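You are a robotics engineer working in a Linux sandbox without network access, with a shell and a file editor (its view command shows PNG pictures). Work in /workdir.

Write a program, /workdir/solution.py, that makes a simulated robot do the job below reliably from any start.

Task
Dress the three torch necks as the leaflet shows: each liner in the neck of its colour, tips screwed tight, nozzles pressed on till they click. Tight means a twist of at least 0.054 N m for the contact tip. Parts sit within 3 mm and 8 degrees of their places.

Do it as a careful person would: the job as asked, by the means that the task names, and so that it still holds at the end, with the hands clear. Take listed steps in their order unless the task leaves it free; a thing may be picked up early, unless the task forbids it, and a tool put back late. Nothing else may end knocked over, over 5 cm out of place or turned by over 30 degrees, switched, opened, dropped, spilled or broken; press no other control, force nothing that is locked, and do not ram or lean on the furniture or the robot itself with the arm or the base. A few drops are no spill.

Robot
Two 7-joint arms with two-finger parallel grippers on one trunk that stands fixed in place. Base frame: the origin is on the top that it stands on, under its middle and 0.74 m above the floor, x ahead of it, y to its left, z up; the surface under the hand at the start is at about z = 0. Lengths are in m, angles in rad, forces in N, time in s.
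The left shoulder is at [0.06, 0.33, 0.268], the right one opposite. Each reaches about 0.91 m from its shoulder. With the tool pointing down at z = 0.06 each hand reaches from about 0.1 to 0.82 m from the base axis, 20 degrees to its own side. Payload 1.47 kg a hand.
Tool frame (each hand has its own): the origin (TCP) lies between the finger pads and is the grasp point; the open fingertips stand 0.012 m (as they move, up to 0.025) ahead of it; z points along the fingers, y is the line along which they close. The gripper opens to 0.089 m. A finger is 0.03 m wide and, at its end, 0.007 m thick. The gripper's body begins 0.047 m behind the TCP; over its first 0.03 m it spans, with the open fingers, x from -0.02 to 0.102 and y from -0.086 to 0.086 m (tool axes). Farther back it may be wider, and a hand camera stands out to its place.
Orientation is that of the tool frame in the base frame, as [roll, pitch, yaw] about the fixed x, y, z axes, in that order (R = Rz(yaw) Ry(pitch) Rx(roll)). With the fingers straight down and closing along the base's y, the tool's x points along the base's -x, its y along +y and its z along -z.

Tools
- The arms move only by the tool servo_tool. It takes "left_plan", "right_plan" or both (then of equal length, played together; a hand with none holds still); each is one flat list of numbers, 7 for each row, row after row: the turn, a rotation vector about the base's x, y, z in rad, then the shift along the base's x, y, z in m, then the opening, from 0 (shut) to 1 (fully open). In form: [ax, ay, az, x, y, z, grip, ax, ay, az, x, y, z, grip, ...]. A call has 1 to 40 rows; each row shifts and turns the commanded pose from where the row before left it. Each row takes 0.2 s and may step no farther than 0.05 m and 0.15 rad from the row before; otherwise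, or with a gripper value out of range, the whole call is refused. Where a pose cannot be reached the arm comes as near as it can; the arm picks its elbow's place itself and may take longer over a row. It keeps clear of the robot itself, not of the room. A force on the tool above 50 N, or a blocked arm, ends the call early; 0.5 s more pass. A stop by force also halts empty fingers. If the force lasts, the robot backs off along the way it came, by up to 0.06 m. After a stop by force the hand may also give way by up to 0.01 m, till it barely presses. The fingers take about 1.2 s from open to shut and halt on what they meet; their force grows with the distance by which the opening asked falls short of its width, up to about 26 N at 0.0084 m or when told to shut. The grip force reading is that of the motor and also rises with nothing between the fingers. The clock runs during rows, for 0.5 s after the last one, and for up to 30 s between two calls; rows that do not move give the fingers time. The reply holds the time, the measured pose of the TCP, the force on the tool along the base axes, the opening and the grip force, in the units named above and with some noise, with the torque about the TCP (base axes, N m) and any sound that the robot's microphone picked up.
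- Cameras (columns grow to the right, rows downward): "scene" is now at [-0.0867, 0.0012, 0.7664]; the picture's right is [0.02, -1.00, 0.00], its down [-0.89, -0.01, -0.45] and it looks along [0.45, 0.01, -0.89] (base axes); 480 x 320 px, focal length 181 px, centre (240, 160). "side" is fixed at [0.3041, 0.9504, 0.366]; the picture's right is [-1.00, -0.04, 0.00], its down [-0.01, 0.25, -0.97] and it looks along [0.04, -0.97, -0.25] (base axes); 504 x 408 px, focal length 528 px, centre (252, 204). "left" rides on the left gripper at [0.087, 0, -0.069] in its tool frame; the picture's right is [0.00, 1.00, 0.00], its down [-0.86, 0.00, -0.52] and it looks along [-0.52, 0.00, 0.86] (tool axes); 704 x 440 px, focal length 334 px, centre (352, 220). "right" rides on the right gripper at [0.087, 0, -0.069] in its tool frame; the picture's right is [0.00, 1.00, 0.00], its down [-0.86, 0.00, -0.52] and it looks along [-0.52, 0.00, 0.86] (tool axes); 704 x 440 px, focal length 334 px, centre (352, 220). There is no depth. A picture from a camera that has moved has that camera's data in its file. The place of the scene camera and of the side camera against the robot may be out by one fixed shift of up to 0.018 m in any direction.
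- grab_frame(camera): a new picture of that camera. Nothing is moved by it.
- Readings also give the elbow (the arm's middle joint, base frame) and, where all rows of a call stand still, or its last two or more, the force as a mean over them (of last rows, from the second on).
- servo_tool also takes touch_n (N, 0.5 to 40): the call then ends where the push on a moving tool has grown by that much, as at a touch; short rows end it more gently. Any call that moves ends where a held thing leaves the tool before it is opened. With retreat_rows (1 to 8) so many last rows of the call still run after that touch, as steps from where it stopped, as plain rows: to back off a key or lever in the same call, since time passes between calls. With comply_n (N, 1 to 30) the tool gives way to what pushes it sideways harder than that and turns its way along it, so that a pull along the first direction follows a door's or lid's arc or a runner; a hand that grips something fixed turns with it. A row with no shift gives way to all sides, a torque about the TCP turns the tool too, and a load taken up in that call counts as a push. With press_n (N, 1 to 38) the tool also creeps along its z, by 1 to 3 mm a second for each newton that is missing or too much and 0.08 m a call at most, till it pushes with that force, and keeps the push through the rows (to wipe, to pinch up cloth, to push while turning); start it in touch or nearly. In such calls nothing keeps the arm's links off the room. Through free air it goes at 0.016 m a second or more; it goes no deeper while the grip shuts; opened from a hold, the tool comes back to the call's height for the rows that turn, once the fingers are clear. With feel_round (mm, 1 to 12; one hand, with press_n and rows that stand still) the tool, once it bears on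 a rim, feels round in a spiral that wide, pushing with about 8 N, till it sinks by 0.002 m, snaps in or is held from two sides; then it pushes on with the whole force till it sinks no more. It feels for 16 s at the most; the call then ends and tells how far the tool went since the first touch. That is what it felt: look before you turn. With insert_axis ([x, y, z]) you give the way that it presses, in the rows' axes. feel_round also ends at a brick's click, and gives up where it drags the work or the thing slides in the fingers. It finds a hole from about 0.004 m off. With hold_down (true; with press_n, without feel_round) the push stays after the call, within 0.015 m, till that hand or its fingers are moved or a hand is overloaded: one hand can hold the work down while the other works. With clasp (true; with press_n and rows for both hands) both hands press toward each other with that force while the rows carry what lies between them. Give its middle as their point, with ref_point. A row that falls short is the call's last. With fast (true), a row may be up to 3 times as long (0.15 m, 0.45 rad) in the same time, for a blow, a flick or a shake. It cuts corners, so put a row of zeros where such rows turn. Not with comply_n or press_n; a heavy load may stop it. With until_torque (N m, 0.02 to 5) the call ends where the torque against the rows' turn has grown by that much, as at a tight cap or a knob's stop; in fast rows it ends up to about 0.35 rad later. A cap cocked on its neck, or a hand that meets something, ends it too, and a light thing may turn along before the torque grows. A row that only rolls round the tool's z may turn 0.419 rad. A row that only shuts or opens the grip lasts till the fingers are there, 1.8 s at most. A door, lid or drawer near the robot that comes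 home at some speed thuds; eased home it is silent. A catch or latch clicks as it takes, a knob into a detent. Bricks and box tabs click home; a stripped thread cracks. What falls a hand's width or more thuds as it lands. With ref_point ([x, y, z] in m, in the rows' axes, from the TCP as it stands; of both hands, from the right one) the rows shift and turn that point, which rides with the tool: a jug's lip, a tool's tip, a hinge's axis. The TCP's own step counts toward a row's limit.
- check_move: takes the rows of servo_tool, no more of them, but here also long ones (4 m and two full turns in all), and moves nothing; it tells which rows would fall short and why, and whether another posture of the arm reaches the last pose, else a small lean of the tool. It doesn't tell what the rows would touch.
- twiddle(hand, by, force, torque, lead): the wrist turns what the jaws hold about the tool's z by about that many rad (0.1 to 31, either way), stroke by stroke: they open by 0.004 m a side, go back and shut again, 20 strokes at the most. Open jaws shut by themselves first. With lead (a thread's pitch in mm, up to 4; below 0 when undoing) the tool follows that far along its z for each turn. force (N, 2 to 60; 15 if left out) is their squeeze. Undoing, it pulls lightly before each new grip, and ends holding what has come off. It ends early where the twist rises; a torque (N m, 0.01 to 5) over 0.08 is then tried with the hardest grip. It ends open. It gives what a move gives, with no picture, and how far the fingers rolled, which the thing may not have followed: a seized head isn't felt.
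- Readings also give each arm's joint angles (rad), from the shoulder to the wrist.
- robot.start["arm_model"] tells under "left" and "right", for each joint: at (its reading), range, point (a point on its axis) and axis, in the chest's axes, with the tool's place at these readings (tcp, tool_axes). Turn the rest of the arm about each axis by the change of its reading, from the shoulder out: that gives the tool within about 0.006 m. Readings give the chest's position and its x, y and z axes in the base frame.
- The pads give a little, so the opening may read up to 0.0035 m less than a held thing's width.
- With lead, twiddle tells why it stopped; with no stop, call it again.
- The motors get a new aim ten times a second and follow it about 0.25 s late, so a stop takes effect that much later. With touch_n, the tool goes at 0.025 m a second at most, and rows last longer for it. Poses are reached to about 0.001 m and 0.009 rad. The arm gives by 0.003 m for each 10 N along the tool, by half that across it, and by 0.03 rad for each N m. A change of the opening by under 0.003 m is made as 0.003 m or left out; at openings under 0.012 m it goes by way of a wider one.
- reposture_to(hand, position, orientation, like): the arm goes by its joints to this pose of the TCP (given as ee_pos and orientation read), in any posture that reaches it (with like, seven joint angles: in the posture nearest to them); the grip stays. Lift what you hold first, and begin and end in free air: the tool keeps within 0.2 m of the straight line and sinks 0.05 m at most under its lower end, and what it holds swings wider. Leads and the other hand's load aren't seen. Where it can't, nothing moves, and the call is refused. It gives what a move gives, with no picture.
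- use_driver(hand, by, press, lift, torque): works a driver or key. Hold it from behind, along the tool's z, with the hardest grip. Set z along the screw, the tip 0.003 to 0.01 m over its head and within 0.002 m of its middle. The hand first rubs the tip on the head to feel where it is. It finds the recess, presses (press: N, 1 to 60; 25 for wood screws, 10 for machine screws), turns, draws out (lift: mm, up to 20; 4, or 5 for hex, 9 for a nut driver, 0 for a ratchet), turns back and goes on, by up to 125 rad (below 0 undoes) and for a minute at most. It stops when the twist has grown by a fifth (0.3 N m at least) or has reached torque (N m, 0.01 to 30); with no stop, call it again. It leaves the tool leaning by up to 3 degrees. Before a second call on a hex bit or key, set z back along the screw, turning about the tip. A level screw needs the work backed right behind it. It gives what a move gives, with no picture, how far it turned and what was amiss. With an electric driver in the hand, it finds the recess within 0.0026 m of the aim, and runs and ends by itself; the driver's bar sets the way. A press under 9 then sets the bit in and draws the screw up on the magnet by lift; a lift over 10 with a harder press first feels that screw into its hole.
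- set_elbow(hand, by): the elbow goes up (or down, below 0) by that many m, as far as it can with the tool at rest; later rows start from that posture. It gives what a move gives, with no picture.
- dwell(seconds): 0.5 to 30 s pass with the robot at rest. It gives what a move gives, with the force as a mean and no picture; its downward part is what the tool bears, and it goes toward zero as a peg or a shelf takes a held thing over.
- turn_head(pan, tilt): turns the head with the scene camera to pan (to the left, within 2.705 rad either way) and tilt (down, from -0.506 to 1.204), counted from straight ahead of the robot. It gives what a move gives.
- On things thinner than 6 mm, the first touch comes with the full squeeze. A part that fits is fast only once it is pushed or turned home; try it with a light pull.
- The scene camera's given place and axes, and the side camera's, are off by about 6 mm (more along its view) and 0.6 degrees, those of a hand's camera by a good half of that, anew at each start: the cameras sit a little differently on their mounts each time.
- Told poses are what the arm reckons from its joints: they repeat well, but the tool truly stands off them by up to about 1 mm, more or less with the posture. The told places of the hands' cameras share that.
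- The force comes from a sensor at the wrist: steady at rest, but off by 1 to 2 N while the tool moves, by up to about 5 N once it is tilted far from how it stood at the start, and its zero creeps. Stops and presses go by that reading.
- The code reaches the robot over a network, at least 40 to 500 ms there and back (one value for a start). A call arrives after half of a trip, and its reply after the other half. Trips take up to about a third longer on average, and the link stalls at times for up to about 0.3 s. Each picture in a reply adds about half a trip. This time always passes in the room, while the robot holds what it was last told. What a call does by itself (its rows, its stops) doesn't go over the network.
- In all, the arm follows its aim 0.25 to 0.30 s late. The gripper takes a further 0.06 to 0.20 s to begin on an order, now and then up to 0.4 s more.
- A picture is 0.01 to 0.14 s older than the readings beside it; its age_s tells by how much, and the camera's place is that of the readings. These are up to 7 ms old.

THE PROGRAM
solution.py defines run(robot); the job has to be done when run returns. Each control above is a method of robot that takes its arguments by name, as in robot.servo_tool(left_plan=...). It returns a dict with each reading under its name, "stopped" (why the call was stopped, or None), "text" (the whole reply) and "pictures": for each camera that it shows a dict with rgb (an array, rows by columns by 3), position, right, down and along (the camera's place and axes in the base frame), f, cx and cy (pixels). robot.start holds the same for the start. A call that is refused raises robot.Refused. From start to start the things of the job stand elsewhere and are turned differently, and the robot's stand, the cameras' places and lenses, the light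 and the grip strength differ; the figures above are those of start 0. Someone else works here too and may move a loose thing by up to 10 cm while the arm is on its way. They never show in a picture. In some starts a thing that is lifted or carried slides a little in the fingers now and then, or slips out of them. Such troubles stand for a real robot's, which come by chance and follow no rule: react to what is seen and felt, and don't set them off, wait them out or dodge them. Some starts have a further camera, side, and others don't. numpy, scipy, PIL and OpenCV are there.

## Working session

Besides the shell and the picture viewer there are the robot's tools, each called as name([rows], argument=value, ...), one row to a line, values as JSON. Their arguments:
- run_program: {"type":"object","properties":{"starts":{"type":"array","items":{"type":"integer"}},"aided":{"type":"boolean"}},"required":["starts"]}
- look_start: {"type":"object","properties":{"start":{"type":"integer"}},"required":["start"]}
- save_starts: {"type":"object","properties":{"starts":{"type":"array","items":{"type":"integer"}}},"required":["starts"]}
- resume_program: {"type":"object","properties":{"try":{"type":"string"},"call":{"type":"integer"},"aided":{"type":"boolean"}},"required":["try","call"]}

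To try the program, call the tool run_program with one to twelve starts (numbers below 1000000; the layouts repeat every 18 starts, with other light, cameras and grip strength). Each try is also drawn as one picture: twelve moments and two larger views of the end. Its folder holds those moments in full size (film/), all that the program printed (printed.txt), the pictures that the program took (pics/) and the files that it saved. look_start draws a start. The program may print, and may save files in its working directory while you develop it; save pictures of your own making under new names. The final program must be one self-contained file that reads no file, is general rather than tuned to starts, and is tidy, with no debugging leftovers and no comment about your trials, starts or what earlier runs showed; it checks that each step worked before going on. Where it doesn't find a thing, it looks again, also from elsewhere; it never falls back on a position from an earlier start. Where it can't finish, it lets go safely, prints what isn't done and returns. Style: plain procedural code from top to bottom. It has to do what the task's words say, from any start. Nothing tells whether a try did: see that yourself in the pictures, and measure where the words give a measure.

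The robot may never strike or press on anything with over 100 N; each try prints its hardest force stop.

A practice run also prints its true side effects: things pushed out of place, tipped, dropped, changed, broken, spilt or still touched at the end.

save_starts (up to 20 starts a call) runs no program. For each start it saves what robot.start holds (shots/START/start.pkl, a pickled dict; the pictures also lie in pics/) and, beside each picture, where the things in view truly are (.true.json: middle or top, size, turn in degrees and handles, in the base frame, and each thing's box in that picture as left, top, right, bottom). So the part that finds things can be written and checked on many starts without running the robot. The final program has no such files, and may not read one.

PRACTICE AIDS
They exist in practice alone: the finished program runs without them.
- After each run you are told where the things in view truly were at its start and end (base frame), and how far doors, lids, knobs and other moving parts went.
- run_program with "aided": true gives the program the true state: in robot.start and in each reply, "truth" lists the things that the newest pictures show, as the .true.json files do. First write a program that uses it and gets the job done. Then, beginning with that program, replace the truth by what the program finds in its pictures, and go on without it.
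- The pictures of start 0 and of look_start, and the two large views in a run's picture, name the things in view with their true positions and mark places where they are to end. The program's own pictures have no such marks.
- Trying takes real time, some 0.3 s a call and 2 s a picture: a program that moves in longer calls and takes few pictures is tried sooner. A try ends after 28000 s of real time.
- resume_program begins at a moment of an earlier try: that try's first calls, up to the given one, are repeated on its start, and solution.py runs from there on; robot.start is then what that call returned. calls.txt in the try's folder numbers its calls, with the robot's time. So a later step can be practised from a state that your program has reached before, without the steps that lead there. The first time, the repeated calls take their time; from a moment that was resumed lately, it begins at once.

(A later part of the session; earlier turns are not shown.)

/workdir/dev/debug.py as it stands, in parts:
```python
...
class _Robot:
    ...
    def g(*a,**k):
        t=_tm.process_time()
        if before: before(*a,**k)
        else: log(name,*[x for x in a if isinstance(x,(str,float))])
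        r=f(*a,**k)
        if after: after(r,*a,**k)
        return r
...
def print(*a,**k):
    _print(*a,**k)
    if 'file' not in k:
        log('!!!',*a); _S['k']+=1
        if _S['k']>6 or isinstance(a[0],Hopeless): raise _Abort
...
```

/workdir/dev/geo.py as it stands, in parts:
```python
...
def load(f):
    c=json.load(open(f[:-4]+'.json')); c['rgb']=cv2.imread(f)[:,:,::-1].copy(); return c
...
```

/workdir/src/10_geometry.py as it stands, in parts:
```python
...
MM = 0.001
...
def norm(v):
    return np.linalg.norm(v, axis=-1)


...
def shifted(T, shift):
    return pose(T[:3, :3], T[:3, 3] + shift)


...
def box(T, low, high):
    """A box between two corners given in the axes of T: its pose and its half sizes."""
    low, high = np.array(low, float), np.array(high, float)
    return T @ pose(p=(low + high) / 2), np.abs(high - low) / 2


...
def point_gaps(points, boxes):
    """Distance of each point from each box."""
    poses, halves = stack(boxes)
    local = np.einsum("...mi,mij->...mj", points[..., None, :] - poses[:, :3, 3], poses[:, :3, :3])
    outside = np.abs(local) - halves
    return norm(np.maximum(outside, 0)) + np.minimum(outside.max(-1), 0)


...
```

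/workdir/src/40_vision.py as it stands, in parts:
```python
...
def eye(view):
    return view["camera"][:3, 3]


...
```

run_program(starts=[8,9,16], aided=true)

```text
start 8: the program ran to its end; ended at 406 s after 430 calls; force stops 0; side effects: none; picture: runs/023_start8/film.png
truly, at the start (base frame, m): blue wire liner middle [0.405, 0.2, 0.029], turned -90.0 degrees; insulator ring middle [0.449, 0.082, 0.006], turned 118.0 degrees; gas diffuser middle [0.262, -0.127, 0.007], turned -179.0 degrees; red wire liner middle [0.405, 0.15, 0.029], turned -90.0 degrees; insulator ring middle [0.223, -0.09, 0.006], turned 11.0 degrees; gas diffuser middle [0.26, 0.289, 0.007], turned -36.0 degrees; yellow wire liner middle [0.405, 0.25, 0.029], turned -90.0 degrees; insulator ring middle [0.323, 0.258, 0.006], turned -80.0 degrees; gas diffuser middle [0.553, 0.333, 0.007], turned -10.0 degrees; contact tip middle [0.341, -0.236, 0.006], turned 55.0 degrees; plated nozzle middle [0.458, -0.089, 0.013], turned 84.0 degrees; contact tip middle [0.297, -0.41, 0.006], turned -28.0 degrees; plated nozzle middle [0.43, -0.311, 0.013], turned 85.0 degrees; contact tip middle [0.265, -0.022, 0.006], turned 178.0 degrees; plated nozzle middle [0.172, -0.287, 0.013], turned -32.0 degrees; leaflet middle [0.621, -0.052, 0.133], turned -82.0 degrees
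truly, at the end (base frame, m): blue wire liner middle [0.405, 0.2, 0.029], turned -90.0 degrees; insulator ring middle [0.449, 0.082, 0.006], turned 118.0 degrees; gas diffuser middle [0.262, -0.127, 0.007], turned -179.0 degrees; insulator ring middle [0.223, -0.09, 0.006], turned 11.0 degrees; gas diffuser middle [0.26, 0.289, 0.007], turned -36.0 degrees; yellow wire liner middle [0.405, 0.25, 0.029], turned -90.0 degrees; insulator ring middle [0.323, 0.258, 0.006], turned -80.0 degrees; gas diffuser middle [0.553, 0.333, 0.007], turned -10.0 degrees; contact tip middle [0.341, -0.236, 0.006], turned 55.0 degrees; plated nozzle middle [0.458, -0.089, 0.013], turned 84.0 degrees; contact tip middle [0.297, -0.41, 0.006], turned -28.0 degrees; plated nozzle middle [0.43, -0.311, 0.013], turned 85.0 degrees; contact tip middle [0.265, -0.022, 0.006], turned 178.0 degrees; plated nozzle middle [0.172, -0.287, 0.013], turned -32.0 degrees

start 9: the program ran to its end; ended at 206 s after 394 calls; force stops 0; side effects: none; picture: runs/023_start9/film.png
truly, at the start (base frame, m): blue wire liner middle [0.405, 0.2, 0.029], turned -90.0 degrees; insulator ring middle [0.459, 0.074, 0.006], turned -49.0 degrees; gas diffuser middle [0.433, 0.006, 0.007], turned -79.0 degrees; red wire liner middle [0.405, 0.15, 0.029], turned -90.0 degrees; insulator ring middle [0.496, 0.314, 0.006], turned -64.0 degrees; gas diffuser middle [0.342, 0.24, 0.007], turned 115.0 degrees; yellow wire liner middle [0.405, 0.25, 0.029], turned -90.0 degrees; insulator ring middle [0.303, 0.379, 0.006], turned -98.0 degrees; gas diffuser middle [0.339, 0.133, 0.007], turned -133.0 degrees; contact tip middle [0.193, -0.337, 0.006], turned 70.0 degrees; plated nozzle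 middle [0.381, -0.496, 0.013], turned -165.0 degrees; contact tip middle [0.434, -0.24, 0.006], turned -28.0 degrees; plated nozzle middle [0.224, -0.012, 0.013], turned 87.0 degrees; contact tip middle [0.273, -0.032, 0.006], turned -20.0 degrees; plated nozzle middle [0.305, -0.316, 0.013], turned -34.0 degrees; leaflet middle [0.626, -0.074, 0.133], turned -90.0 degrees
truly, at the end (base frame, m): blue wire liner middle [0.405, 0.2, 0.029], turned -90.0 degrees; insulator ring middle [0.459, 0.074, 0.006], turned -49.0 degrees; gas diffuser middle [0.433, 0.006, 0.007], turned -79.0 degrees; insulator ring middle [0.496, 0.314, 0.006], turned -64.0 degrees; gas diffuser middle [0.342, 0.24, 0.007], turned 115.0 degrees; yellow wire liner middle [0.405, 0.25, 0.029], turned -90.0 degrees; insulator ring middle [0.303, 0.379, 0.006], turned -98.0 degrees; gas diffuser middle [0.339, 0.133, 0.007], turned -133.0 degrees; contact tip middle [0.193, -0.337, 0.006], turned 70.0 degrees; plated nozzle middle [0.381, -0.496, 0.013], turned -165.0 degrees; contact tip middle [0.434, -0.24, 0.006], turned -28.0 degrees; plated nozzle middle [0.224, -0.012, 0.013], turned 87.0 degrees; contact tip middle [0.273, -0.032, 0.006], turned -20.0 degrees; plated nozzle middle [0.305, -0.316, 0.013], turned -34.0 degrees

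start 16: the program ran to its end; ended at 288 s after 431 calls; force stops 0; side effects: none; picture: runs/023_start16/film.png
truly, at the start (base frame, m): blue wire liner middle [0.405, 0.3, 0.029], turned -90.0 degrees; insulator ring middle [0.448, 0.096, 0.006], turned -17.0 degrees; gas diffuser middle [0.451, -0.04, 0.007], turned 136.0 degrees; red wire liner middle [0.405, 0.25, 0.029], turned -90.0 degrees; insulator ring middle [0.21, 0.054, 0.006], turned 165.0 degrees; gas diffuser middle [0.395, 0.473, 0.007], turned -123.0 degrees; yellow wire liner middle [0.405, 0.35, 0.029], turned -90.0 degrees; insulator ring middle [0.348, 0.273, 0.006], turned -52.0 degrees; gas diffuser middle [0.129, 0.222, 0.007], turned -42.0 degrees; contact tip middle [0.283, -0.05, 0.006], turned 32.0 degrees; plated nozzle middle [0.192, -0.017, 0.013], turned -32.0 degrees; contact tip middle [0.42, -0.189, 0.006], turned 98.0 degrees; plated nozzle middle [0.18, -0.271, 0.013], turned -130.0 degrees; contact tip middle [0.412, -0.286, 0.006], turned -115.0 degrees; plated nozzle middle [0.324, -0.147, 0.013], turned -6.0 degrees; leaflet middle [0.633, 0.027, 0.133], turned -92.0 degrees
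truly, at the end (base frame, m): insulator ring middle [0.448, 0.096, 0.006], turned -17.0 degrees; gas diffuser middle [0.451, -0.04, 0.007], turned 136.0 degrees; red wire liner middle [0.405, 0.25, 0.029], turned -90.0 degrees; insulator ring middle [0.21, 0.054, 0.006], turned 165.0 degrees; gas diffuser middle [0.395, 0.473, 0.007], turned -123.0 degrees; yellow wire liner middle [0.405, 0.35, 0.029], turned -90.0 degrees; insulator ring middle [0.348, 0.273, 0.006], turned -52.0 degrees; gas diffuser middle [0.129, 0.222, 0.007], turned -42.0 degrees; contact tip middle [0.283, -0.05, 0.006], turned 32.0 degrees; plated nozzle middle [0.192, -0.017, 0.013], turned -32.0 degrees; contact tip middle [0.42, -0.189, 0.006], turned 98.0 degrees; plated nozzle middle [0.18, -0.271, 0.013], turned -130.0 degrees; contact tip middle [0.412, -0.286, 0.006], turned -115.0 degrees; plated nozzle middle [0.324, -0.147, 0.013], turned -6.0 degrees
```

```bash
cd /workdir; cat > dev/gf.py <<'E'
exec(open('/workdir/dev/load.py').read())
from scipy.optimize import least_squares
from collections import Counter
O=[]
for f in glob.glob('runs/023*/guard.pkl'): O+=pickle.load(open(f,'rb'))
print(Counter((o[7][-12:],min(o[5],3) if o[5]<41 else 41) for o in O))
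S=[o for o in O if 'body' in o[7] and 2<o[5]<41]
P=np.array([shifted(o[3],-o[2]) for o in S]); bear=np.array([o[4] for o in S])
def seg(p,a,b):
    d=b-a; t=np.clip(((p-a)*d).sum(-1)/((d*d).sum(-1)+1e-12),0,1); return norm(p-a-t[...,None]*d)
def model(x,nb,nh):
    Bs=x[:3*nb].reshape(nb,3); H=x[3*nb:].reshape(nh,4)
    hs=np.vstack([H,H*[1,-1,1,1]])
    pts=np.einsum('nij,kj->nki',P[:,:3,:3],hs[:,:3])+P[:,None,:3,3]*1e3
    c=np.c_[Bs[:,0],0*Bs[:,0],Bs[:,1]]
    return (norm(pts[:,:,None]-c)-hs[:,3,None]-Bs[:,2])
rng=np.random.default_rng(0)
for nb,nh in((3,3),(4,4),(5,6)):
    best=None
    for it in range(12):
        B0=np.array([[10,55,60],[-30,30,55],[5,120,55],[0,90,55],[-60,30,35]])[:nb]+rng.normal(size=(nb,3))*8
        H0=np.array([[0,50,0,18],[0,60,-45,25],[85,0,-80,25],[0,0,-100,45],[0,50,-20,18],[0,50,-70,25]])[:nh]+rng.normal(size=(nh,4))*5
        x0=np.r_[B0.ravel(),H0.ravel()]
        r=least_squares(lambda x:np.r_[model(x,nb,nh).min((1,2)),(x-x0)*.01],x0,loss='soft_l1',max_nfev=80)
        if best is None or r.cost<best.cost: best=r
    x=best.x; G=model(x,nb,nh); g=G.min((1,2)); print(nb,nh,np.percentile(g,[0,1,10,50,90,99,100]).round(1))
    print(x[:3*nb].reshape(nb,3).round(1).tolist(),np.bincount(G.min(1).argmin(1))); print(x[3*nb:].reshape(nh,4).round(1).tolist(),np.bincount(G.min(2).argmin(1)%nh))
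E
OMP_NUM_THREADS=1 python3 dev/gf.py
```

```text
Counter({("robot's body", 3): 798, ("robot's body", 1): 37, ('is stretched', 1): 21, ('he shoulder)', 1): 17, ('he shoulder)', 3): 15, ('he other arm', 3): 12, ('', 41): 4, ('he other arm', 1): 4, ("robot's body", 2): 1, ('is stretched', 3): 1})
3 3 [-12.   -5.8  -2.3  -0.    2.4  22.2  85.6]
[[16.6, 54.7, 63.2], [-25.1, 52.1, 64.2], [9.3, 154.6, 30.8]] [681  56  61]
[[8.9, 46.5, 2.5, 15.8], [-10.8, 47.8, 4.9, 12.7], [101.8, -13.0, -76.1, 34.8]] [275 446  77]
4 4 [-11.2  -8.   -3.5  -0.    3.   16.5  85.4]
[[16.7, 56.2, 67.1], [-24.7, 54.0, 68.6], [10.3, 145.1, 38.1], [-3.7, 71.7, 68.4]] [640  48  66  44]
[[0.4, 41.7, -0.4, 19.7], [-1.5, 57.5, -65.8, 34.6], [101.8, -13.9, -73.9, 25.3], [-33.7, -0.0, -108.0, 52.5]] [673  27  81  17]
5 6 [-10.9  -6.5  -2.   -0.    2.   20.9  85.2]
[[16.6, 52.9, 62.4], [-25.6, 56.2, 63.8], [8.4, 149.3, 58.3], [-30.6, 87.4, 61.2], [-55.4, 49.1, 36.6]] [639  46 102  11]
[[10.0, 47.2, 5.4, 14.0], [-0.3, 58.7, -63.9, 39.2], [89.7, -6.4, -86.9, 24.3], [-18.5, -4.8, -89.7, 48.3], [-11.9, 48.2, 7.8, 11.1], [12.4, 44.0, -78.7, 19.2]] [260  31  74  27 406]
```

```bash
cd /workdir; cat >> dev/gf.py <<'E'
E
python3 - <<'E'
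s=open('/workdir/dev/gf.py').read()
s=s[:s.index('rng=')]+'''
rng=np.random.default_rng(0)
keep=point_gaps(np.zeros((1,3))+[0,0,.1],[box(np.eye(4),[0,0,0],[1,1,1])]) is not None
far=np.array([norm(o[3][:2,3]-.12*o[3][:2,2])>.14 for o in S]); P=P[far]; bear=bear[far]; print(len(P))
def m2(x,nb):
    Bs=x[:3*nb].reshape(nb,3); c=np.c_[Bs[:,0],0*Bs[:,0],Bs[:,1]]*1e-3
    y=x[3*nb:]
    hb=[box(np.eye(4),np.array([-y[0],s*y[1],y[3]])*MM,np.array([y[0],s*y[2],-30])*MM) for s in(1,-1)]+[box(np.eye(4),np.array([-y[4],-y[5],y[6]])*MM,np.array([y[4],y[5],-150])*MM),box(np.eye(4),np.array([y[7],-y[8],y[9]])*MM,np.array([y[10],y[8],-105])*MM),box(np.eye(4),np.array([-y[11],-25,y[12]])*MM,np.array([0,25,-150])*MM)]
    return point_gaps((c-P[:,None,:3,3])@P[:,:3,:3],hb)*1e3-Bs[:,2,None]
for nb in(3,4):
    best=None
    for it in range(5):
        x0=np.r_[(np.array([[16,55,65],[-25,55,65],[8,140,60],[-25,140,60]])[:nb]+rng.normal(size=(nb,3))*3).ravel(),16,44.4,55,12,18,80,-45,68,17,-60,105,50,-80]
        r=least_squares(lambda x:np.r_[m2(x,nb).min((1,2)),(x-x0)*.03],x0,loss='cauchy',max_nfev=60,diff_step=1e-3)
        if best is None or r.cost<best.cost: best=r
    x=best.x; G=m2(x,nb); g=G.min((1,2)); print(nb,np.percentile(g,[0,1,10,50,90,99,100]).round(1))
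    print(x[:3*nb].reshape(nb,3).round(1).tolist(),np.bincount(G.min(2).argmin(1))); print(x[3*nb:].round(1).tolist(),np.bincount(G.min(1).argmin(1)))
    for j in range(5):
        m=G.min(1).argmin(1)==j
        if m.any(): print('  box',j,np.percentile(g[m],[0,10,50,90,100]).round(1))
'''
open('/workdir/dev/gf.py','w').write(s)
E
OMP_NUM_THREADS=1 python3 dev/gf.py
```

```text
Counter({("robot's body", 3): 798, ("robot's body", 1): 37, ('is stretched', 1): 21, ('he shoulder)', 1): 17, ('he shoulder)', 3): 15, ('he other arm', 3): 12, ('', 41): 4, ('he other arm', 1): 4, ("robot's body", 2): 1, ('is stretched', 3): 1})
795
3 [-12.1  -6.3  -2.   -0.    2.   14.3  44.8]
[[16.6, 51.1, 72.3], [-26.7, 56.6, 74.3], [10.3, 146.8, 62.1]] [640  53 102]
[12.5, 46.7, 49.3, 8.5, 13.7, 82.6, -45.9, 68.0, 15.2, -73.2, 102.6, 57.8, -84.9] [331 340  25  75  24]
  box 0 [-12.1  -1.8  -0.    1.7  44.8]
  box 1 [-11.6  -1.7  -0.    1.5  32.7]
  box 2 [-2.7 -1.7  0.2 12.6 14.5]
  box 3 [-5.4 -3.4  0.2  5.3 16.6]
  box 4 [-4.  -3.   0.2 18.8 30.9]
4 [-12.1  -6.3  -2.   -0.    2.   14.2  44.8]
[[16.6, 51.0, 72.0], [-26.6, 53.9, 73.5], [10.7, 145.0, 62.3], [-12.8, 134.8, 64.4]] [643  49  93  10]
[12.6, 46.5, 49.5, 8.6, 14.1, 81.3, -44.9, 68.0, 15.0, -72.7, 101.4, 55.4, -79.0] [333 338  24  76  24]
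  box 0 [-12.1  -1.8  -0.1   1.7  44.8]
  box 1 [-11.6  -1.7  -0.    1.5  32.7]
  box 2 [-2.8 -1.4  0.3 12.5 14.5]
  box 3 [-5.3 -3.1  0.   4.5 14.4]
  box 4 [-2.7 -2.1  0.1 19.5 31.6]
```

```bash
cd /workdir; ls; wc -l src/*.py; cat dev/build.sh; cat src/20_arms.py
```

```text
__pycache__
dev
pics
runs
shots
solution.py
src
start0
v
   139 src/10_geometry.py
   136 src/20_arms.py
    96 src/30_shapes.py
   155 src/40_vision.py
    60 src/45_colours.py
   115 src/50_room.py
   163 src/55_parts.py
   314 src/60_motion.py
    91 src/70_grasps.py
   231 src/75_looking.py
   243 src/80_handling.py
   185 src/85_necks.py
   105 src/90_job.py
  2033 total
#!/bin/bash
# build.sh [debug [RUN CALL [experiment.py]]]
cd /workdir; cat src/*.py > solution.py
[ "$1" = debug ] && cat dev/debug.py >> solution.py
if [ -n "$2" ]; then python3 - "$2" "$3" >> solution.py <<'P'
import sys,pickle,base64,zlib,glob
d=glob.glob(f'/workdir/runs/{sys.argv[1]}*')[0]; f=open(d+'/dump.pkl','rb'); n=int(sys.argv[2]); job=None
while True:
    try: e=pickle.load(f)
    except EOFError: break
    if e[0] in('dress','mark') and e[1]==n: job=e[2][0]
assert job is not None
print('import base64,zlib\n_JOB=_pk.loads(zlib.decompress(base64.b64decode(%r)))'%base64.b64encode(zlib.compress(pickle.dumps(job))))
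print(f'''_S['n']={n}
def begin(robot):
    _JOB['robot']=robot; _S['job']=_JOB; return _JOB
def survey(job): pass
''')
P
fi
[ -n "$4" ] && cat "$4" >> solution.py
python3 -c "compile(open('/workdir/solution.py').read(),'s','exec')"


# ---------------------------------------------------------------- the arms

def arm_model(start, hand):
    """Joint axes of one arm at its start posture, and balls that cover its links.

    The robot keeps its hands farther from an arm's shoulder and foot than their shapes ask: the balls that aren't
    "real", and those of the "post", stand for that.
    """
    model = start["arm_model"][hand]
    chest = pose(np.array(start["chest axes"]).T, start["chest position"])
    points = apply(chest, model["point"])
    axes = unit(np.array(model["axis"]) @ chest[:3, :3].T)
    tool = chest @ pose(turn(rotvec(np.array(model["tool_axes"]).T)), model["tcp"])
    shoulder, upper, elbow, wrist, flange = points[[1, 2, 3, 5, 6]]
    foot, forearm = shoulder * [1, 1, 0], axes[4] * np.dot(elbow - wrist, axes[4])
    balls = [(0, foot + [-0.006, 0, z], 0.058) for z in np.linspace(0.02, 0.195, 6)]
    balls += [(1, shoulder + k * axes[1], 0.063) for k in (-0.045, 0, 0.045)]
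    balls += [(2, shoulder + k * (upper - shoulder), 0.062) for k in (0.3, 0.55, 0.8)]
    balls += [(3, elbow + k * axes[3], 0.055) for k in (-0.04, 0.04)]
    balls += [(4, wrist + k * forearm, 0.055) for k in (0.9, 0.7, 0.5)]
    balls += [(5, wrist + 0.25 * forearm, 0.06), (5, wrist, 0.065)]
    balls += [(6, flange - k * tool[:3, 2], 0.046) for k in (0.0, 0.05, 0.1)]
    wider = [(2, shoulder + k * (upper - shoulder) + side * axes[1], 0.061)
             for k, side in product((0, 0.18, 0.36), (-0.08, 0.08))]
    wider += [(3, upper + 0.1 * (shoulder - upper) + side * axes[3], 0.068) for side in (-0.035, 0.035)]
    links, centres, radii = map(np.array, zip(*balls, *wider))
    return {"points": points, "axes": axes, "at": np.array(model["at"]), "range": np.array(model["range"]),
            "tool": tool, "side": np.sign(axes[0, 2]), "foot": foot,
            "links": links, "centres": centres, "radii": radii, "real": np.arange(len(links)) < len(balls),
            "post": foot + grid([0.012, -0.026], [0], [0.056, 0.09, 0.125, 0.16]).reshape(-1, 3)}


def link_motions(arm, joints):
    """For each posture, how the base and the seven links have moved since the start."""
    angles = np.atleast_2d(joints) - arm["at"]
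    motions = np.tile(np.eye(4), (len(angles), 8, 1, 1))
    for i, (point, axis) in enumerate(zip(arm["points"], arm["axes"])):
        K = np.cross(np.eye(3), axis)
        a = angles[:, i, None, None]
        step = motions[:, i + 1]
        step[:, :3, :3] += np.sin(a) * K + (1 - np.cos(a)) * (K @ K)
        step[:, :3, 3] = point - step[:, :3, :3] @ point
        motions[:, i + 1] = motions[:, i] @ step
    return motions


def tool_poses(arm, joints):
    return link_motions(arm, joints)[:, 7] @ arm["tool"]


def arm_balls(arm, joints):
    motions = link_motions(arm, joints)[:, arm["links"]]
    return np.einsum("nkij,kj->nki", motions[..., :3, :3], arm["centres"]) + motions[..., :3, 3]


def solve_joints(arm, targets, seeds, rounds=25):
    """Postures near the seeds that reach the targets, with the upper arm's twist kept; and which ones do."""
    joints = np.array(seeds, float)
    for _ in range(rounds):
        motions = link_motions(arm, joints)
        tool = motions[:, 7] @ arm["tool"]
        error = np.hstack([targets[:, :3, 3] - tool[:, :3, 3],
                           0.2 * rotvec(targets[:, :3, :3] @ tool[:, :3, :3].transpose(0, 2, 1))])
        axes = np.einsum("nkij,kj->nki", motions[:, :7, :3, :3], arm["axes"])
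        points = np.einsum("nkij,kj->nki", motions[:, :7, :3, :3], arm["points"]) + motions[:, :7, :3, 3]
        J = np.concatenate([np.cross(axes, tool[:, None, :3, 3] - points), 0.2 * axes], axis=2)
        J[:, 2] = 0
        normal = J.transpose(0, 2, 1) @ J + 1e-4 * np.eye(6)
        step = (J @ np.linalg.solve(normal, error[..., None]))[..., 0]
        joints += step / np.maximum(1, np.abs(step).max(1, keepdims=True) / 0.5)
    joints[:, 0::2] = (joints[:, 0::2] + np.pi) % (2 * np.pi) - np.pi
    return joints, norm(error) < 0.5 * MM


def elbow_up_seeds(arm, targets, twist, wrist=0):
    """Rough elbow-up postures for the targets; `wrist` is 1 or -1 to turn it over, which reaches closer to the base."""
    reach = targets[:, :3, 3] - 0.247 * targets[:, :3, 2] - arm["points"][1]
    bearing = np.arctan2(reach[:, 1], reach[:, 0])
    seeds = np.tile([0, 0, twist, 1.9, 2.6 * wrist, -0.4 if wrist else 1.2, 0], (len(targets), 1)).astype(float)
    seeds[:, 0] = arm["side"] * bearing
    seeds[:, 1] = 2.6 * (norm(reach[:, :2]) - 0.42)
    seeds[:, 3] = 1.9 - 2.5 * (norm(reach[:, :2]) - 0.4)
    tool = tool_poses(arm, seeds)
    across = np.einsum("nji,nj->ni", tool[:, :3, :3], targets[:, :3, 0])
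    seeds[:, 6] = np.sign(arm["axes"][6] @ arm["tool"][:3, 2]) * np.arctan2(across[:, 1], across[:, 0])
    return seeds


def joint_margin(arm, joints):
    return np.minimum(joints - arm["range"][:, 0], arm["range"][:, 1] - joints).min(-1)


def finger_end(width):
    """How far the fingertips stand ahead of the TCP at this opening."""
    return np.sqrt(0.055 ** 2 - (0.035465 - (OPEN - min(width, OPEN)) / 2) ** 2) - 0.0299


def finger_boxes(width):
    """The two fingers with their ribs, in the tool frame."""
    boxes = []
    for side in (1, -1):
        tip = pose(p=(0, side * width / 2, finger_end(width)))
        boxes.append(box(tip, [-16 * MM, 0, 0], np.array([16, side * 7, -42]) * MM))
        boxes.append(box(tip, np.array([-8, side * 7, -12]) * MM, np.array([8, side * 14, -42]) * MM))
    return boxes


def gripper_boxes(width):
    """Fingers, links, body and camera, in the tool frame."""
    end, half = finger_end(width) / MM, width / MM / 2
    links = 55 + 0.72 * half
    corners = [([-17, -half - 24, end - 42], [17, half + 24, end - 54]),
               ([-19, -half - 36, end - 54], [19, half + 36, end - 70]),
               ([-18, -links, end - 66], [18, links, -102]),
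               ([-28, -55, -55], [28, 55, -90]), ([-40, -55, -90], [40, 55, -155]),
               ([68, -17, -60], [105, 17, -102]), ([30, -8, -80], [85, 8, -132]), ([-59, -22, -78], [-30, 22, -120])]
    return finger_boxes(width) + [box(np.eye(4), np.array(a) * MM, np.array(b) * MM) for a, b in corners]


def disc_boxes(centre, radius, height, count=4):
    """Boxes that together cover an upright cylinder."""
    corner = np.array([radius, np.tan(np.pi / 2 / count) * radius, 0])
    return [box(pose(turn(k * np.pi / count * Z), centre), -corner, corner + height * Z) for k in range(count)]


def stand_boxes(arms):
    """The camera mast, the flanges that the arms stand on, and their plugs."""
    boxes = disc_boxes(np.zeros(3), 0.05, 0.055)
    boxes.append(box(np.eye(4), [-0.09, -0.04, 0.05], [0.06, 0.045, 0.105]))
    boxes.append(box(pose(turn(-0.12 * Y)), [-0.03, -0.025, 0.1], [0.025, 0.025, 0.85]))
    for arm in arms.values():
        boxes += disc_boxes(arm["foot"], 0.063, 0.009, 6)
        boxes.append(box(pose(p=arm["foot"]), [-0.105, -0.04, 0], [-0.04, 0.04, 0.05]))
    return boxes
```

```bash
cd /workdir; cat src/60_motion.py
```

```text
# ---------------------------------------------------------------- keeping clear

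TABLE = box(np.eye(4), [-1, -1, -0.2], [1, 1, 0])
OPEN_GRIPPER = gripper_boxes(OPEN)
# The postures that are tried: the twist of the upper arm, and the way the wrist is turned over.
POSTURES = [(0, 0), (0.6, 0), (-0.6, 0), (1.2, 0), (-1.2, 0), *product((0.5, -0.5), (1, -1))]


class Trouble(Exception):
    """A step didn't go as planned."""


class Slip(Trouble):
    """A part left the fingers."""


class Hopeless(Exception):
    """A part can't be fitted at all."""


def other(hand):
    return HANDS[1 - HANDS.index(hand)]


def tool_pose(job, hand):
    reading = job["reading"]
    return pose(Rotation.from_euler("xyz", reading[hand + "_orientation"]).as_matrix(), reading[hand + "_ee_pos"])


def joints_of(job, hand):
    return np.array(job["reading"][hand + "_joint angles"])


def opening(job, hand):
    return job["reading"][hand + "_grip_width"]


def placed(T, boxes):
    return [(T @ own, half) for own, half in boxes]


def hand_boxes(job, hand, width=None):
    """The gripper and what it holds, in the tool frame."""
    held = job["held"][hand]
    load = [part_box(held["kind"], held["pose"], 2 * MM)] if held else []
    return gripper_boxes(opening(job, hand) if width is None else width) + load


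def neck_boxes(job, colour):
    """A neck with what it wears."""
    T = pose(p=job["necks"][colour])
    boxes = [box(T, [-0.013, -0.013, 0.06], [0.013, 0.013, 0.119]), box(T, [-0.005, -0.005, 0.119], [0.005, 0.005, STUD_TOP])]
    return boxes + [part_box(kind, shifted(T, SEATS[kind] * Z)) for kind in job["dressed"][colour] if SEATS[kind] + length(kind) > STUD_TOP]


def room_boxes(job, part=None, neck=None, loose=True):
    """All that stands on the table, but for one part or one neck."""
    boxes = job["stand"] + job["furniture"]
    boxes += [b for colour in job["necks"] if colour != neck for b in neck_boxes(job, colour)]
    return boxes + [part_box(p["kind"], p["pose"]) for p in job["parts"] if loose and p is not part and p["fit"] > SURE]


def arm_body(job, hand, joints=None):
    """An arm in some posture as obstacle: its gripper's boxes, its balls' centres and their radii."""
    arm = job["arms"][hand]
    tool = tool_pose(job, hand) if joints is None else tool_poses(arm, joints)[0]
    centres = arm_balls(arm, joints_of(job, hand) if joints is None else joints)[0]
    return placed(tool, hand_boxes(job, hand)), centres, arm["radii"]


def body_gaps(job, hand, joints, carried, boxes, body):
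    """For each posture, the arm's least gap to the boxes, and with the gripper's to `body` and to the arms' feet."""
    arm, (other_boxes, other_centres, other_radii) = job["arms"][hand], body
    tools, balls, radii, links = tool_poses(arm, joints), arm_balls(arm, joints), arm["radii"], arm["links"]
    moving, trunk = arm["real"] & (links >= 2), arm["real"] & (links <= 2)
    posts = np.vstack([job["arms"][name]["post"] for name in HANDS])

    def apart(own, centres, sizes):
        return (norm(balls[:, own, None] - centres[..., None, :, :]) - radii[own, None] - sizes).min((1, 2))

    def from_boxes(own, others):
        return (point_gaps(balls[:, own], others).min(2) - radii[own]).min(1)

    def from_gripper(gripper, centres, sizes):
        return (point_gaps((centres - tools[:, None, :3, 3]) @ tools[:, :3, :3], gripper).min(2) - sizes).min(1)

    return np.min([from_boxes(moving, boxes + [TABLE]), from_boxes(links >= 2, other_boxes),
                   apart(links >= 2, other_centres, other_radii),
                   apart(links >= 5, balls[:, links <= 1], radii[links <= 1]) + 0.004,
                   from_gripper(carried, other_centres, other_radii), from_gripper(carried, balls[:, trunk], radii[trunk]),
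                   from_gripper(OPEN_GRIPPER[:11], posts, 0.07), box_gaps(tools, carried, other_boxes)], axis=0)


def rate_poses(job, hand, targets, costs, ways, carried, boxes, body, clear=1.5 * MM, keep=160):
    """Postures and costs for working at each target and moving from there by its `way`; infinite cost where it can't."""
    arm = job["arms"][hand]
    ways = np.broadcast_to(ways, (len(targets), 3))
    costs, postures = np.array(costs, float), np.zeros((len(targets), 7))
    costs[box_gaps(targets, carried[:12], [TABLE]) < 0.7 * MM] = np.inf
    gaps = np.ones(len(targets))
    for share in (0, 0.3, 0.6, 1):
        live = np.isfinite(costs) & (gaps > clear)
        frames = targets[live].copy()
        frames[:, :3, 3] += share * ways[live]
        gaps[live] = np.minimum(gaps[live], box_gaps(frames, carried, boxes + [(shifted(TABLE[0], -0.012 * Z), TABLE[1])]))
    costs += np.where(gaps > clear, 3 * ramp(gaps, clear + 0.01, 0) ** 2, np.inf)
    rated = np.full(len(targets), np.inf)
    order = np.argsort(costs)[:np.isfinite(costs).sum()]
    for first in range(0, len(order), keep):
        if rated.min() < costs[order[first]] + 0.5:
            break
        for twist, wrist in POSTURES:
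            extra, batch = abs(twist) + 0.5 * abs(wrist), order[first:first + keep]
            batch = batch[costs[batch] + extra < np.minimum(rated[batch], rated.min() + 2)]
            if not len(batch):
                continue
            far = targets[batch].copy()
            far[:, :3, 3] += ways[batch]
            near_joints, near_ok = solve_joints(arm, targets[batch], elbow_up_seeds(arm, targets[batch], twist, wrist), 16)
            far_joints, far_ok = solve_joints(arm, far, near_joints, 5)
            gap = np.minimum(*(body_gaps(job, hand, q, carried, boxes, body) for q in (near_joints, far_joints)))
            margin = np.minimum(*(joint_margin(arm, q) for q in (near_joints, far_joints)))
            margin = np.minimum(margin, np.minimum(near_joints[:, 3] - 0.35, np.abs(near_joints[:, 5]) - 0.1))
            cost = (costs[batch] + extra + 4 * ramp(gap, 0.04, 0) ** 2 + 2 * ramp(margin, 0.5, 0) ** 2
                    + 0.06 * np.abs(far_joints - joints_of(job, hand)).sum(1)
                    + sum(3 * ramp(norm(far_joints - failed), 0.7, 0.2) for failed in job["failed"][hand]))
            cost[~(near_ok & far_ok & (gap > 4 * MM) & (margin > 0.08) & (norm(far_joints - near_joints) < 1.2))] = np.inf
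            better = cost < rated[batch]
            rated[batch[better]], postures[batch[better]] = cost[better], far_joints[better]
    return postures, rated


# ---------------------------------------------------------------- moving

def call(job, control, **arguments):
    """Use one of the robot's controls and keep its readings; a held part that is gone is a trouble."""
    reply = job["reading"] = getattr(job["robot"], control)(**arguments)
    for hand, held in job["held"].items():
        if held and abs(opening(job, hand) - held["width"]) > max(3 * MM, 0.3 * held["width"]):
            job["held"][hand], job["aim"][hand] = None, tool_pose(job, hand)
            note_loss(job, held["kind"], apply(tool_pose(job, hand), middle(held["kind"], held["pose"])))
            raise Slip(f"the {held['kind']} left the fingers")
    return reply


def rows_to(job, hand, target, step):
    aim = job["aim"][hand]
    change = np.concatenate([rotvec(target[:3, :3] @ aim[:3, :3].T), target[:3, 3] - aim[:3, 3]])
    count = int(np.clip(np.ceil(max(norm(change[:3]) / 0.12, norm(change[3:]) / step)), 1, 40))
    return {hand + "_plan": [*map(float, change / count), job["grip"][hand]] * count}


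def move(job, hand, target, step=0.02, **options):
    """Take the tool straight to the target; False where a touch ended the move before it."""
    begin, rows = job["aim"][hand], rows_to(job, hand, target, step)
    job["aim"][hand] = target
    reply = call(job, "servo_tool", **rows, **options)
    now = tool_pose(job, hand)
    if "left the tool" in (reply["stopped"] or "") and not job["held"][hand]:
        job["aim"][hand] = now
        return move(job, hand, target, step, **options)
    if reply["stopped"]:
        way = unit(target[:3, 3] - begin[:3, 3])
        job["aim"][hand] = shifted(begin, way * np.dot(now[:3, 3] - begin[:3, 3], way))
        if "touch_n" not in options:
            job["aim"][hand] = now
            raise Trouble(f"the {hand} arm was stopped")
    elif "out of reach" in reply["text"] and norm(now[:3, 3] - target[:3, 3]) > 2 * MM:
        job["aim"][hand] = now
        raise Trouble(f"the {hand} arm fell short")
    elif "touch_n" not in options and norm(now[:3, 3] - target[:3, 3]) > 1.6 * MM:
        job["aim"][hand] = pose(target[:3, :3], now[:3, 3])
    return not reply["stopped"]


def move_by(job, hand, shift, step=0.02, **options):
    return move(job, hand, shifted(job["aim"][hand], shift), step, **options)


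def can_move(job, hand, target):
    return "fall short" not in job["robot"].check_move(**rows_to(job, hand, target, 0.015))["text"]


def settle(job, hand, point, goal):
    """Where a point given in the tool's axes reads as farther from its goal than the arm's play, shift the tool."""
    for _ in range(2):
        error = goal - apply(tool_pose(job, hand), point)
        if norm(error * [1, 1, 0.5]) < 1 * MM or not move_by(job, hand, 0.6 * error, 0.002, touch_n=5):
            break


def set_grip(job, hand, width):
    if abs(min(width, OPEN) - job["grip"][hand] * OPEN) > 0.5 * MM:
        job["grip"][hand] = min(1.0, float(width / OPEN))
        call(job, "servo_tool", **{hand + "_plan": [0, 0, 0, 0, 0, 0, job["grip"][hand]]})


def raised(arm, joints, height):
    """The posture that holds the tool as this one does, but no lower than the height."""
    T = tool_poses(arm, joints)
    T[0, 2, 3] = max(T[0, 2, 3], height)
    found, ok = solve_joints(arm, T, [joints])
    return found[0] if ok[0] and joint_margin(arm, found[0]) > 0.02 and norm(found[0] - joints) < 2 else joints


def steps_between(a, b):
    return np.linspace(a, b, int(np.abs(b - a).max() / 0.04) + 2)


def grown_route(arm, begin, goal, room, random):
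    """A route found by growing trees of postures from both ends till they meet, or None."""
    def branch(tree, toward, reach):
        twig = min(tree, key=lambda twig: norm(twig[-1] - toward))
        path = steps_between(twig[-1], toward)[:reach]
        free = np.append(room(path) > 0.55, False).argmin()
        if free > 2 or free == len(path):
            tree.append(twig + [path[free - 1]])
            return tree[-1]

    trees = [[[begin]], [[goal]]]
    for k in range(500):
        near = trees[k % 2][random.integers(len(trees[k % 2]))][-1]
        toward = raised(arm, near + random.normal(size=7) * random.uniform(0.1, 1.2), random.uniform(0, 0.45))
        own = branch(trees[k % 2], np.clip(toward, *(arm["range"] + [0.1, -0.1]).T), 30)
        far = own and branch(trees[1 - k % 2], own[-1], 200)
        if far and norm(far[-1] - own[-1]) < 1e-6:
            route = (own + far[-2::-1])[::-1 if k % 2 else 1]
            short = [0]
            while short[-1] < len(route) - 1:
                clear = [i for i in range(short[-1] + 2, len(route))
                         if room(steps_between(route[short[-1]], route[i])).min() > 0.55]
                short.append(max(clear, default=short[-1] + 1))
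            return [route[i] for i in short]
    return None


def free_way(job, hand, goal):
    """Postures by which the arm gets to the goal clear of everything, or None."""
    arm, begin = job["arms"][hand], joints_of(job, hand)
    boxes, carried, body = room_boxes(job), hand_boxes(job, hand), arm_body(job, other(hand))

    def gaps(path):
        return np.minimum(box_gaps(tool_poses(arm, path), carried, boxes + [TABLE]),
                          body_gaps(job, hand, path, carried, boxes, body))

    def room(path):
        """What share of the wanted gap each posture keeps; near cramped ends, less is wanted."""
        wanted = np.minimum(0.025, (end_gaps + 0.03 * np.abs(path[:, None] - [begin, goal])[..., :6].max(-1)).min(1))
        return 1 + (gaps(path) - wanted) / np.maximum(wanted, 4 * MM)

    end_gaps = gaps(np.array([begin, goal]))
    routes = [[begin, goal]]
    for height in (0.14, 0.19, 0.24, 0.3, 0.37):
        up, down = raised(arm, begin, height), raised(arm, goal, height)
        routes += [[begin, up, goal], [begin, down, goal], [begin, up, down, goal]]
    shares = []
    for route in routes:
        shares.append(room(np.vstack([steps_between(a, b) for a, b in zip(route, route[1:])])).min())
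        if shares[-1] > 0.9:
            break
    return routes[np.argmax(shares)] if max(shares) > 0.5 else grown_route(arm, begin, goal, room, job["random"])


def follow_route(job, hand, route, target=None):
    """Take the arm through these postures; `target` is the tool's exact pose in the last."""
    arm, stops, job["goal"][hand] = job["arms"][hand], [], route[-1]
    for a, b in zip(route, route[1:]):
        if norm(b - a) > 0.01:
            stops += list(np.linspace(a, b, int(np.abs(b - a)[:6].max() / 0.9) + 2)[1:])
    for count, joints in enumerate(stops or route[-1:], 1):
        T = target if target is not None and count >= len(stops) else tool_poses(arm, joints)[0]
        before, job["aim"][hand] = job["aim"][hand], T
        try:
            reply = call(job, "reposture_to", hand=hand, position=T[:3, 3].tolist(), like=joints.tolist(),
                         orientation=Rotation.from_matrix(T[:3, :3]).as_euler("xyz").tolist())
        except job["robot"].Refused:
            job["aim"][hand] = before
            for step in [*tool_poses(arm, np.linspace(joints_of(job, hand), joints, 4)[1:-1]), T]:
                move(job, hand, step, 0.03)
            continue
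        if reply["stopped"]:
            job["aim"][hand] = tool_pose(job, hand)
            raise Trouble(f"the {hand} arm was stopped on its way")


def travel(job, hand, goal, target=None):
    """Bring the arm through free air into a posture; `target` is the tool's exact pose there."""
    route, job["goal"][hand] = free_way(job, hand, goal), goal
    if route is None and not job["held"][other(hand)] and not parked(job, other(hand)):
        away = free_way(job, other(hand), job["park"][other(hand)])
        if away:
            follow_route(job, other(hand), away)
            route = free_way(job, hand, goal)
    if route is None:
        raise Trouble(f"no free way for the {hand} arm")
    follow_route(job, hand, route, target)


def park_posture(arm):
    """The arm turned out to its side, where its shoulder leaves the other hand the most room."""
    outward = heading(1.6 * np.sign(arm["foot"][1]))
    T = pose(frame(-Z, outward), arm["foot"] + 0.38 * outward + 0.34 * Z)[None]
    return solve_joints(arm, T, elbow_up_seeds(arm, T, 0))[0][0]


def parked(job, hand):
    return norm(joints_of(job, hand) - job["park"][hand]) < 0.2


def park(job, hand):
    if not parked(job, hand):
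        travel(job, hand, job["park"][hand])
```

```bash
cd /workdir; cat src/70_grasps.py
```

```text
# ---------------------------------------------------------------- choosing a grasp

APPROACH = 0.055


def tool_at(R, point, across, bite, width):
    """The tool's pose that has the point on its pads, `across` from their middle and `bite` behind their end."""
    return pose(R, point - R @ [across, 0, finger_end(width) - bite])


def ends(kind, T):
    """The poses that count as this one: parts that look alike from both ends may be taken either way up."""
    return [T] if kind in ("tip", "nozzle") else [T, flipped(kind, T)]


def end_grasps(kind, T):
    """Grasps by the top, in which the part can go onto a neck; each with its cost and the part's pose as held."""
    width = 2 * np.interp(BARE[kind] + 2 * MM, *profile(kind).T)
    for U, lean, roll in product(ends(kind, T), np.radians([0, 12, -12, 24, -24, 35, -35]), np.radians(np.arange(0, 360, 10))):
        if lean == 0 or kind not in ("tip", "nozzle"):
            R = U[:3, :3] @ turn(roll * Z) @ turn(lean * Y) @ DOWN
            across = -np.clip(0.025 * lean, -0.009, 0.009)
            height = BARE[kind] - 1.5 * MM * bool(lean) + (0.016 - abs(across)) * abs(np.sin(lean))
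            yield tool_at(R, apply(U, height * Z), across, 0, width), 4 * abs(lean), U


def side_grasps(kind, T):
    """Grasps across the foot, which leave the top free for the other hand."""
    r = radius(kind)
    for U, side, roll, pitch in product(ends(kind, T), (1, -1), np.radians([0, 8, -8, 16, -16, 24, -24]), np.radians([0, 8, -8])):
        if side < 0 and pitch < 0.1 * (kind == "nozzle"):
            continue
        axis = U[:3, 2]
        R = turn(roll * axis) @ frame(unit(axis * axis[2] - Z), -side * axis) @ turn(pitch * Y)
        for bite in np.array([r - 1.7 * MM, r - 3.2 * MM, r - 5 * MM, r - 7.5 * MM]).clip(1.3 * MM):
            edge = apply(U, (min(BARE[kind], 0.5 * length(kind)) - 3 * MM - 0.025 * max(0, -side * pitch)) * Z)
            if bite >= 0.35 * r:
                yield tool_at(R, edge, -side * 0.016, bite, 2 * r), 3 * abs(roll) + 6 * abs(pitch) + 2 * (1 - bite / r) + 0.8 * (side < 0), U


def any_grasps(kind, T):
    """Grasps across the part or over its ends, good only for carrying it elsewhere; each with its width."""
    axis, r = T[:3, 2], radius(kind)
    if abs(axis[2]) > 0.95:
        holds = [(closing, 0.55, 2 * r) for closing in heading(np.arange(0, np.pi, 0.26))]
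    else:
        holds = [(unit(np.cross(axis, Z)), share, 2 * r) for share in (0.5, 0.3, 0.7, 0.15, 0.85)[:5 if length(kind) > 0.03 else 1]]
        holds += [(axis, 0.5, length(kind))] * bool(abs(axis[2]) < 0.5)
    leans, rolls = np.radians([0, 9, 18, 27, 36, 46, 57]), np.radians([0, 12, -12])
    for (closing, share, width), side, lean, roll in product(holds, (1, -1), [*leans, *-leans[1:]], rolls):
        down = unit(closing * closing[2] - Z)
        R = frame(down, side * np.cross(closing, down)) @ turn(roll * X) @ turn(lean * Y)
        for across, bite in product((0, 0.011, -0.011), (r - 1.4 * MM, 0.6 * r, 0.35 * r)):
            cost = 1.5 * abs(lean) + 5 * abs(roll) + 16 * (share - 0.5) ** 2 + 2 * (1 - bite / r) + 0.5 * (closing is axis)
            yield tool_at(R, apply(T, share * length(kind) * Z), across, bite, width), cost, width


def grasp_options(kind, T):
    """All grasps, as (use, tool pose, cost, the part's pose, its width between the pads)."""
    options = [("fit", tool, cost, U, 2 * np.interp(BARE[kind] + 2 * MM, *profile(kind).T)) for tool, cost, U in end_grasps(kind, T)]
    if kind not in ("ring", "diffuser") and abs(T[2, 2]) < 0.9:
        options += [("pass", tool, cost + 1, U, 2 * radius(kind)) for tool, cost, U in side_grasps(kind, T)]
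    tipped = kind in ("ring", "diffuser") and abs(T[2, 2]) < 0.7
    for tool, cost, width in any_grasps(kind, T):
        upright = abs(tool[:3, 2] @ T[:3, 2]) > 0.55 and abs(tool[:3, 1] @ T[:3, 2]) < 0.3
        options.append(("shift", tool, cost + 5.5 + 3 * (tipped and not upright), T, width))
    return [option for option in options if option[1][2, 2] < (-0.5 if option[0] == "shift" else -0.6)]


def plan_grasp(job, part, near=None):
    """The best grasp of a part, or None; `near` is a hand and a pose of its tool, to which close grasps are favoured."""
    options, boxes, best = grasp_options(part["kind"], part["pose"]), room_boxes(job, part=part), None
    for use in ("fit", "pass", "shift"):
        for hand, slack, width in product(HANDS, (0.014, 0.008, 0.005), sorted({round(o[4], 4) for o in options if o[0] == use})):
            group = [o for o in options if o[0] == use and round(o[4], 4) == width]
            targets = np.array([o[1] for o in group])
            costs = np.array([o[2] for o in group]) + (slack < 0.01) + 4 * (slack < 0.006)
            costs += ramp(norm(part["pose"][:3, 3] - job["arms"][hand]["foot"]), 0.3, 0.8)
            if near is not None:
                costs += np.minimum(1.5, 3 * norm(targets[:, :3, :3] - near[1][:3, :3]).max(1) + 1.5 * (hand != near[0]))
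            if best is None or costs.min() < best["cost"]:
                body = arm_body(job, other(hand), job["park"][other(hand)])
                carried = gripper_boxes(width + slack) + finger_boxes(width)
                postures, rated = rate_poses(job, hand, targets, costs, -APPROACH * targets[:, :3, 2], carried, boxes, body)
                k = rated.argmin()
                if rated[k] < (best["cost"] if best else np.inf):
                    best = {"use": use, "hand": hand, "tool": targets[k], "joints": postures[k], "cost": rated[k],
                            "width": width, "opening": width + slack, "pose": group[k][3]}
    return best
```

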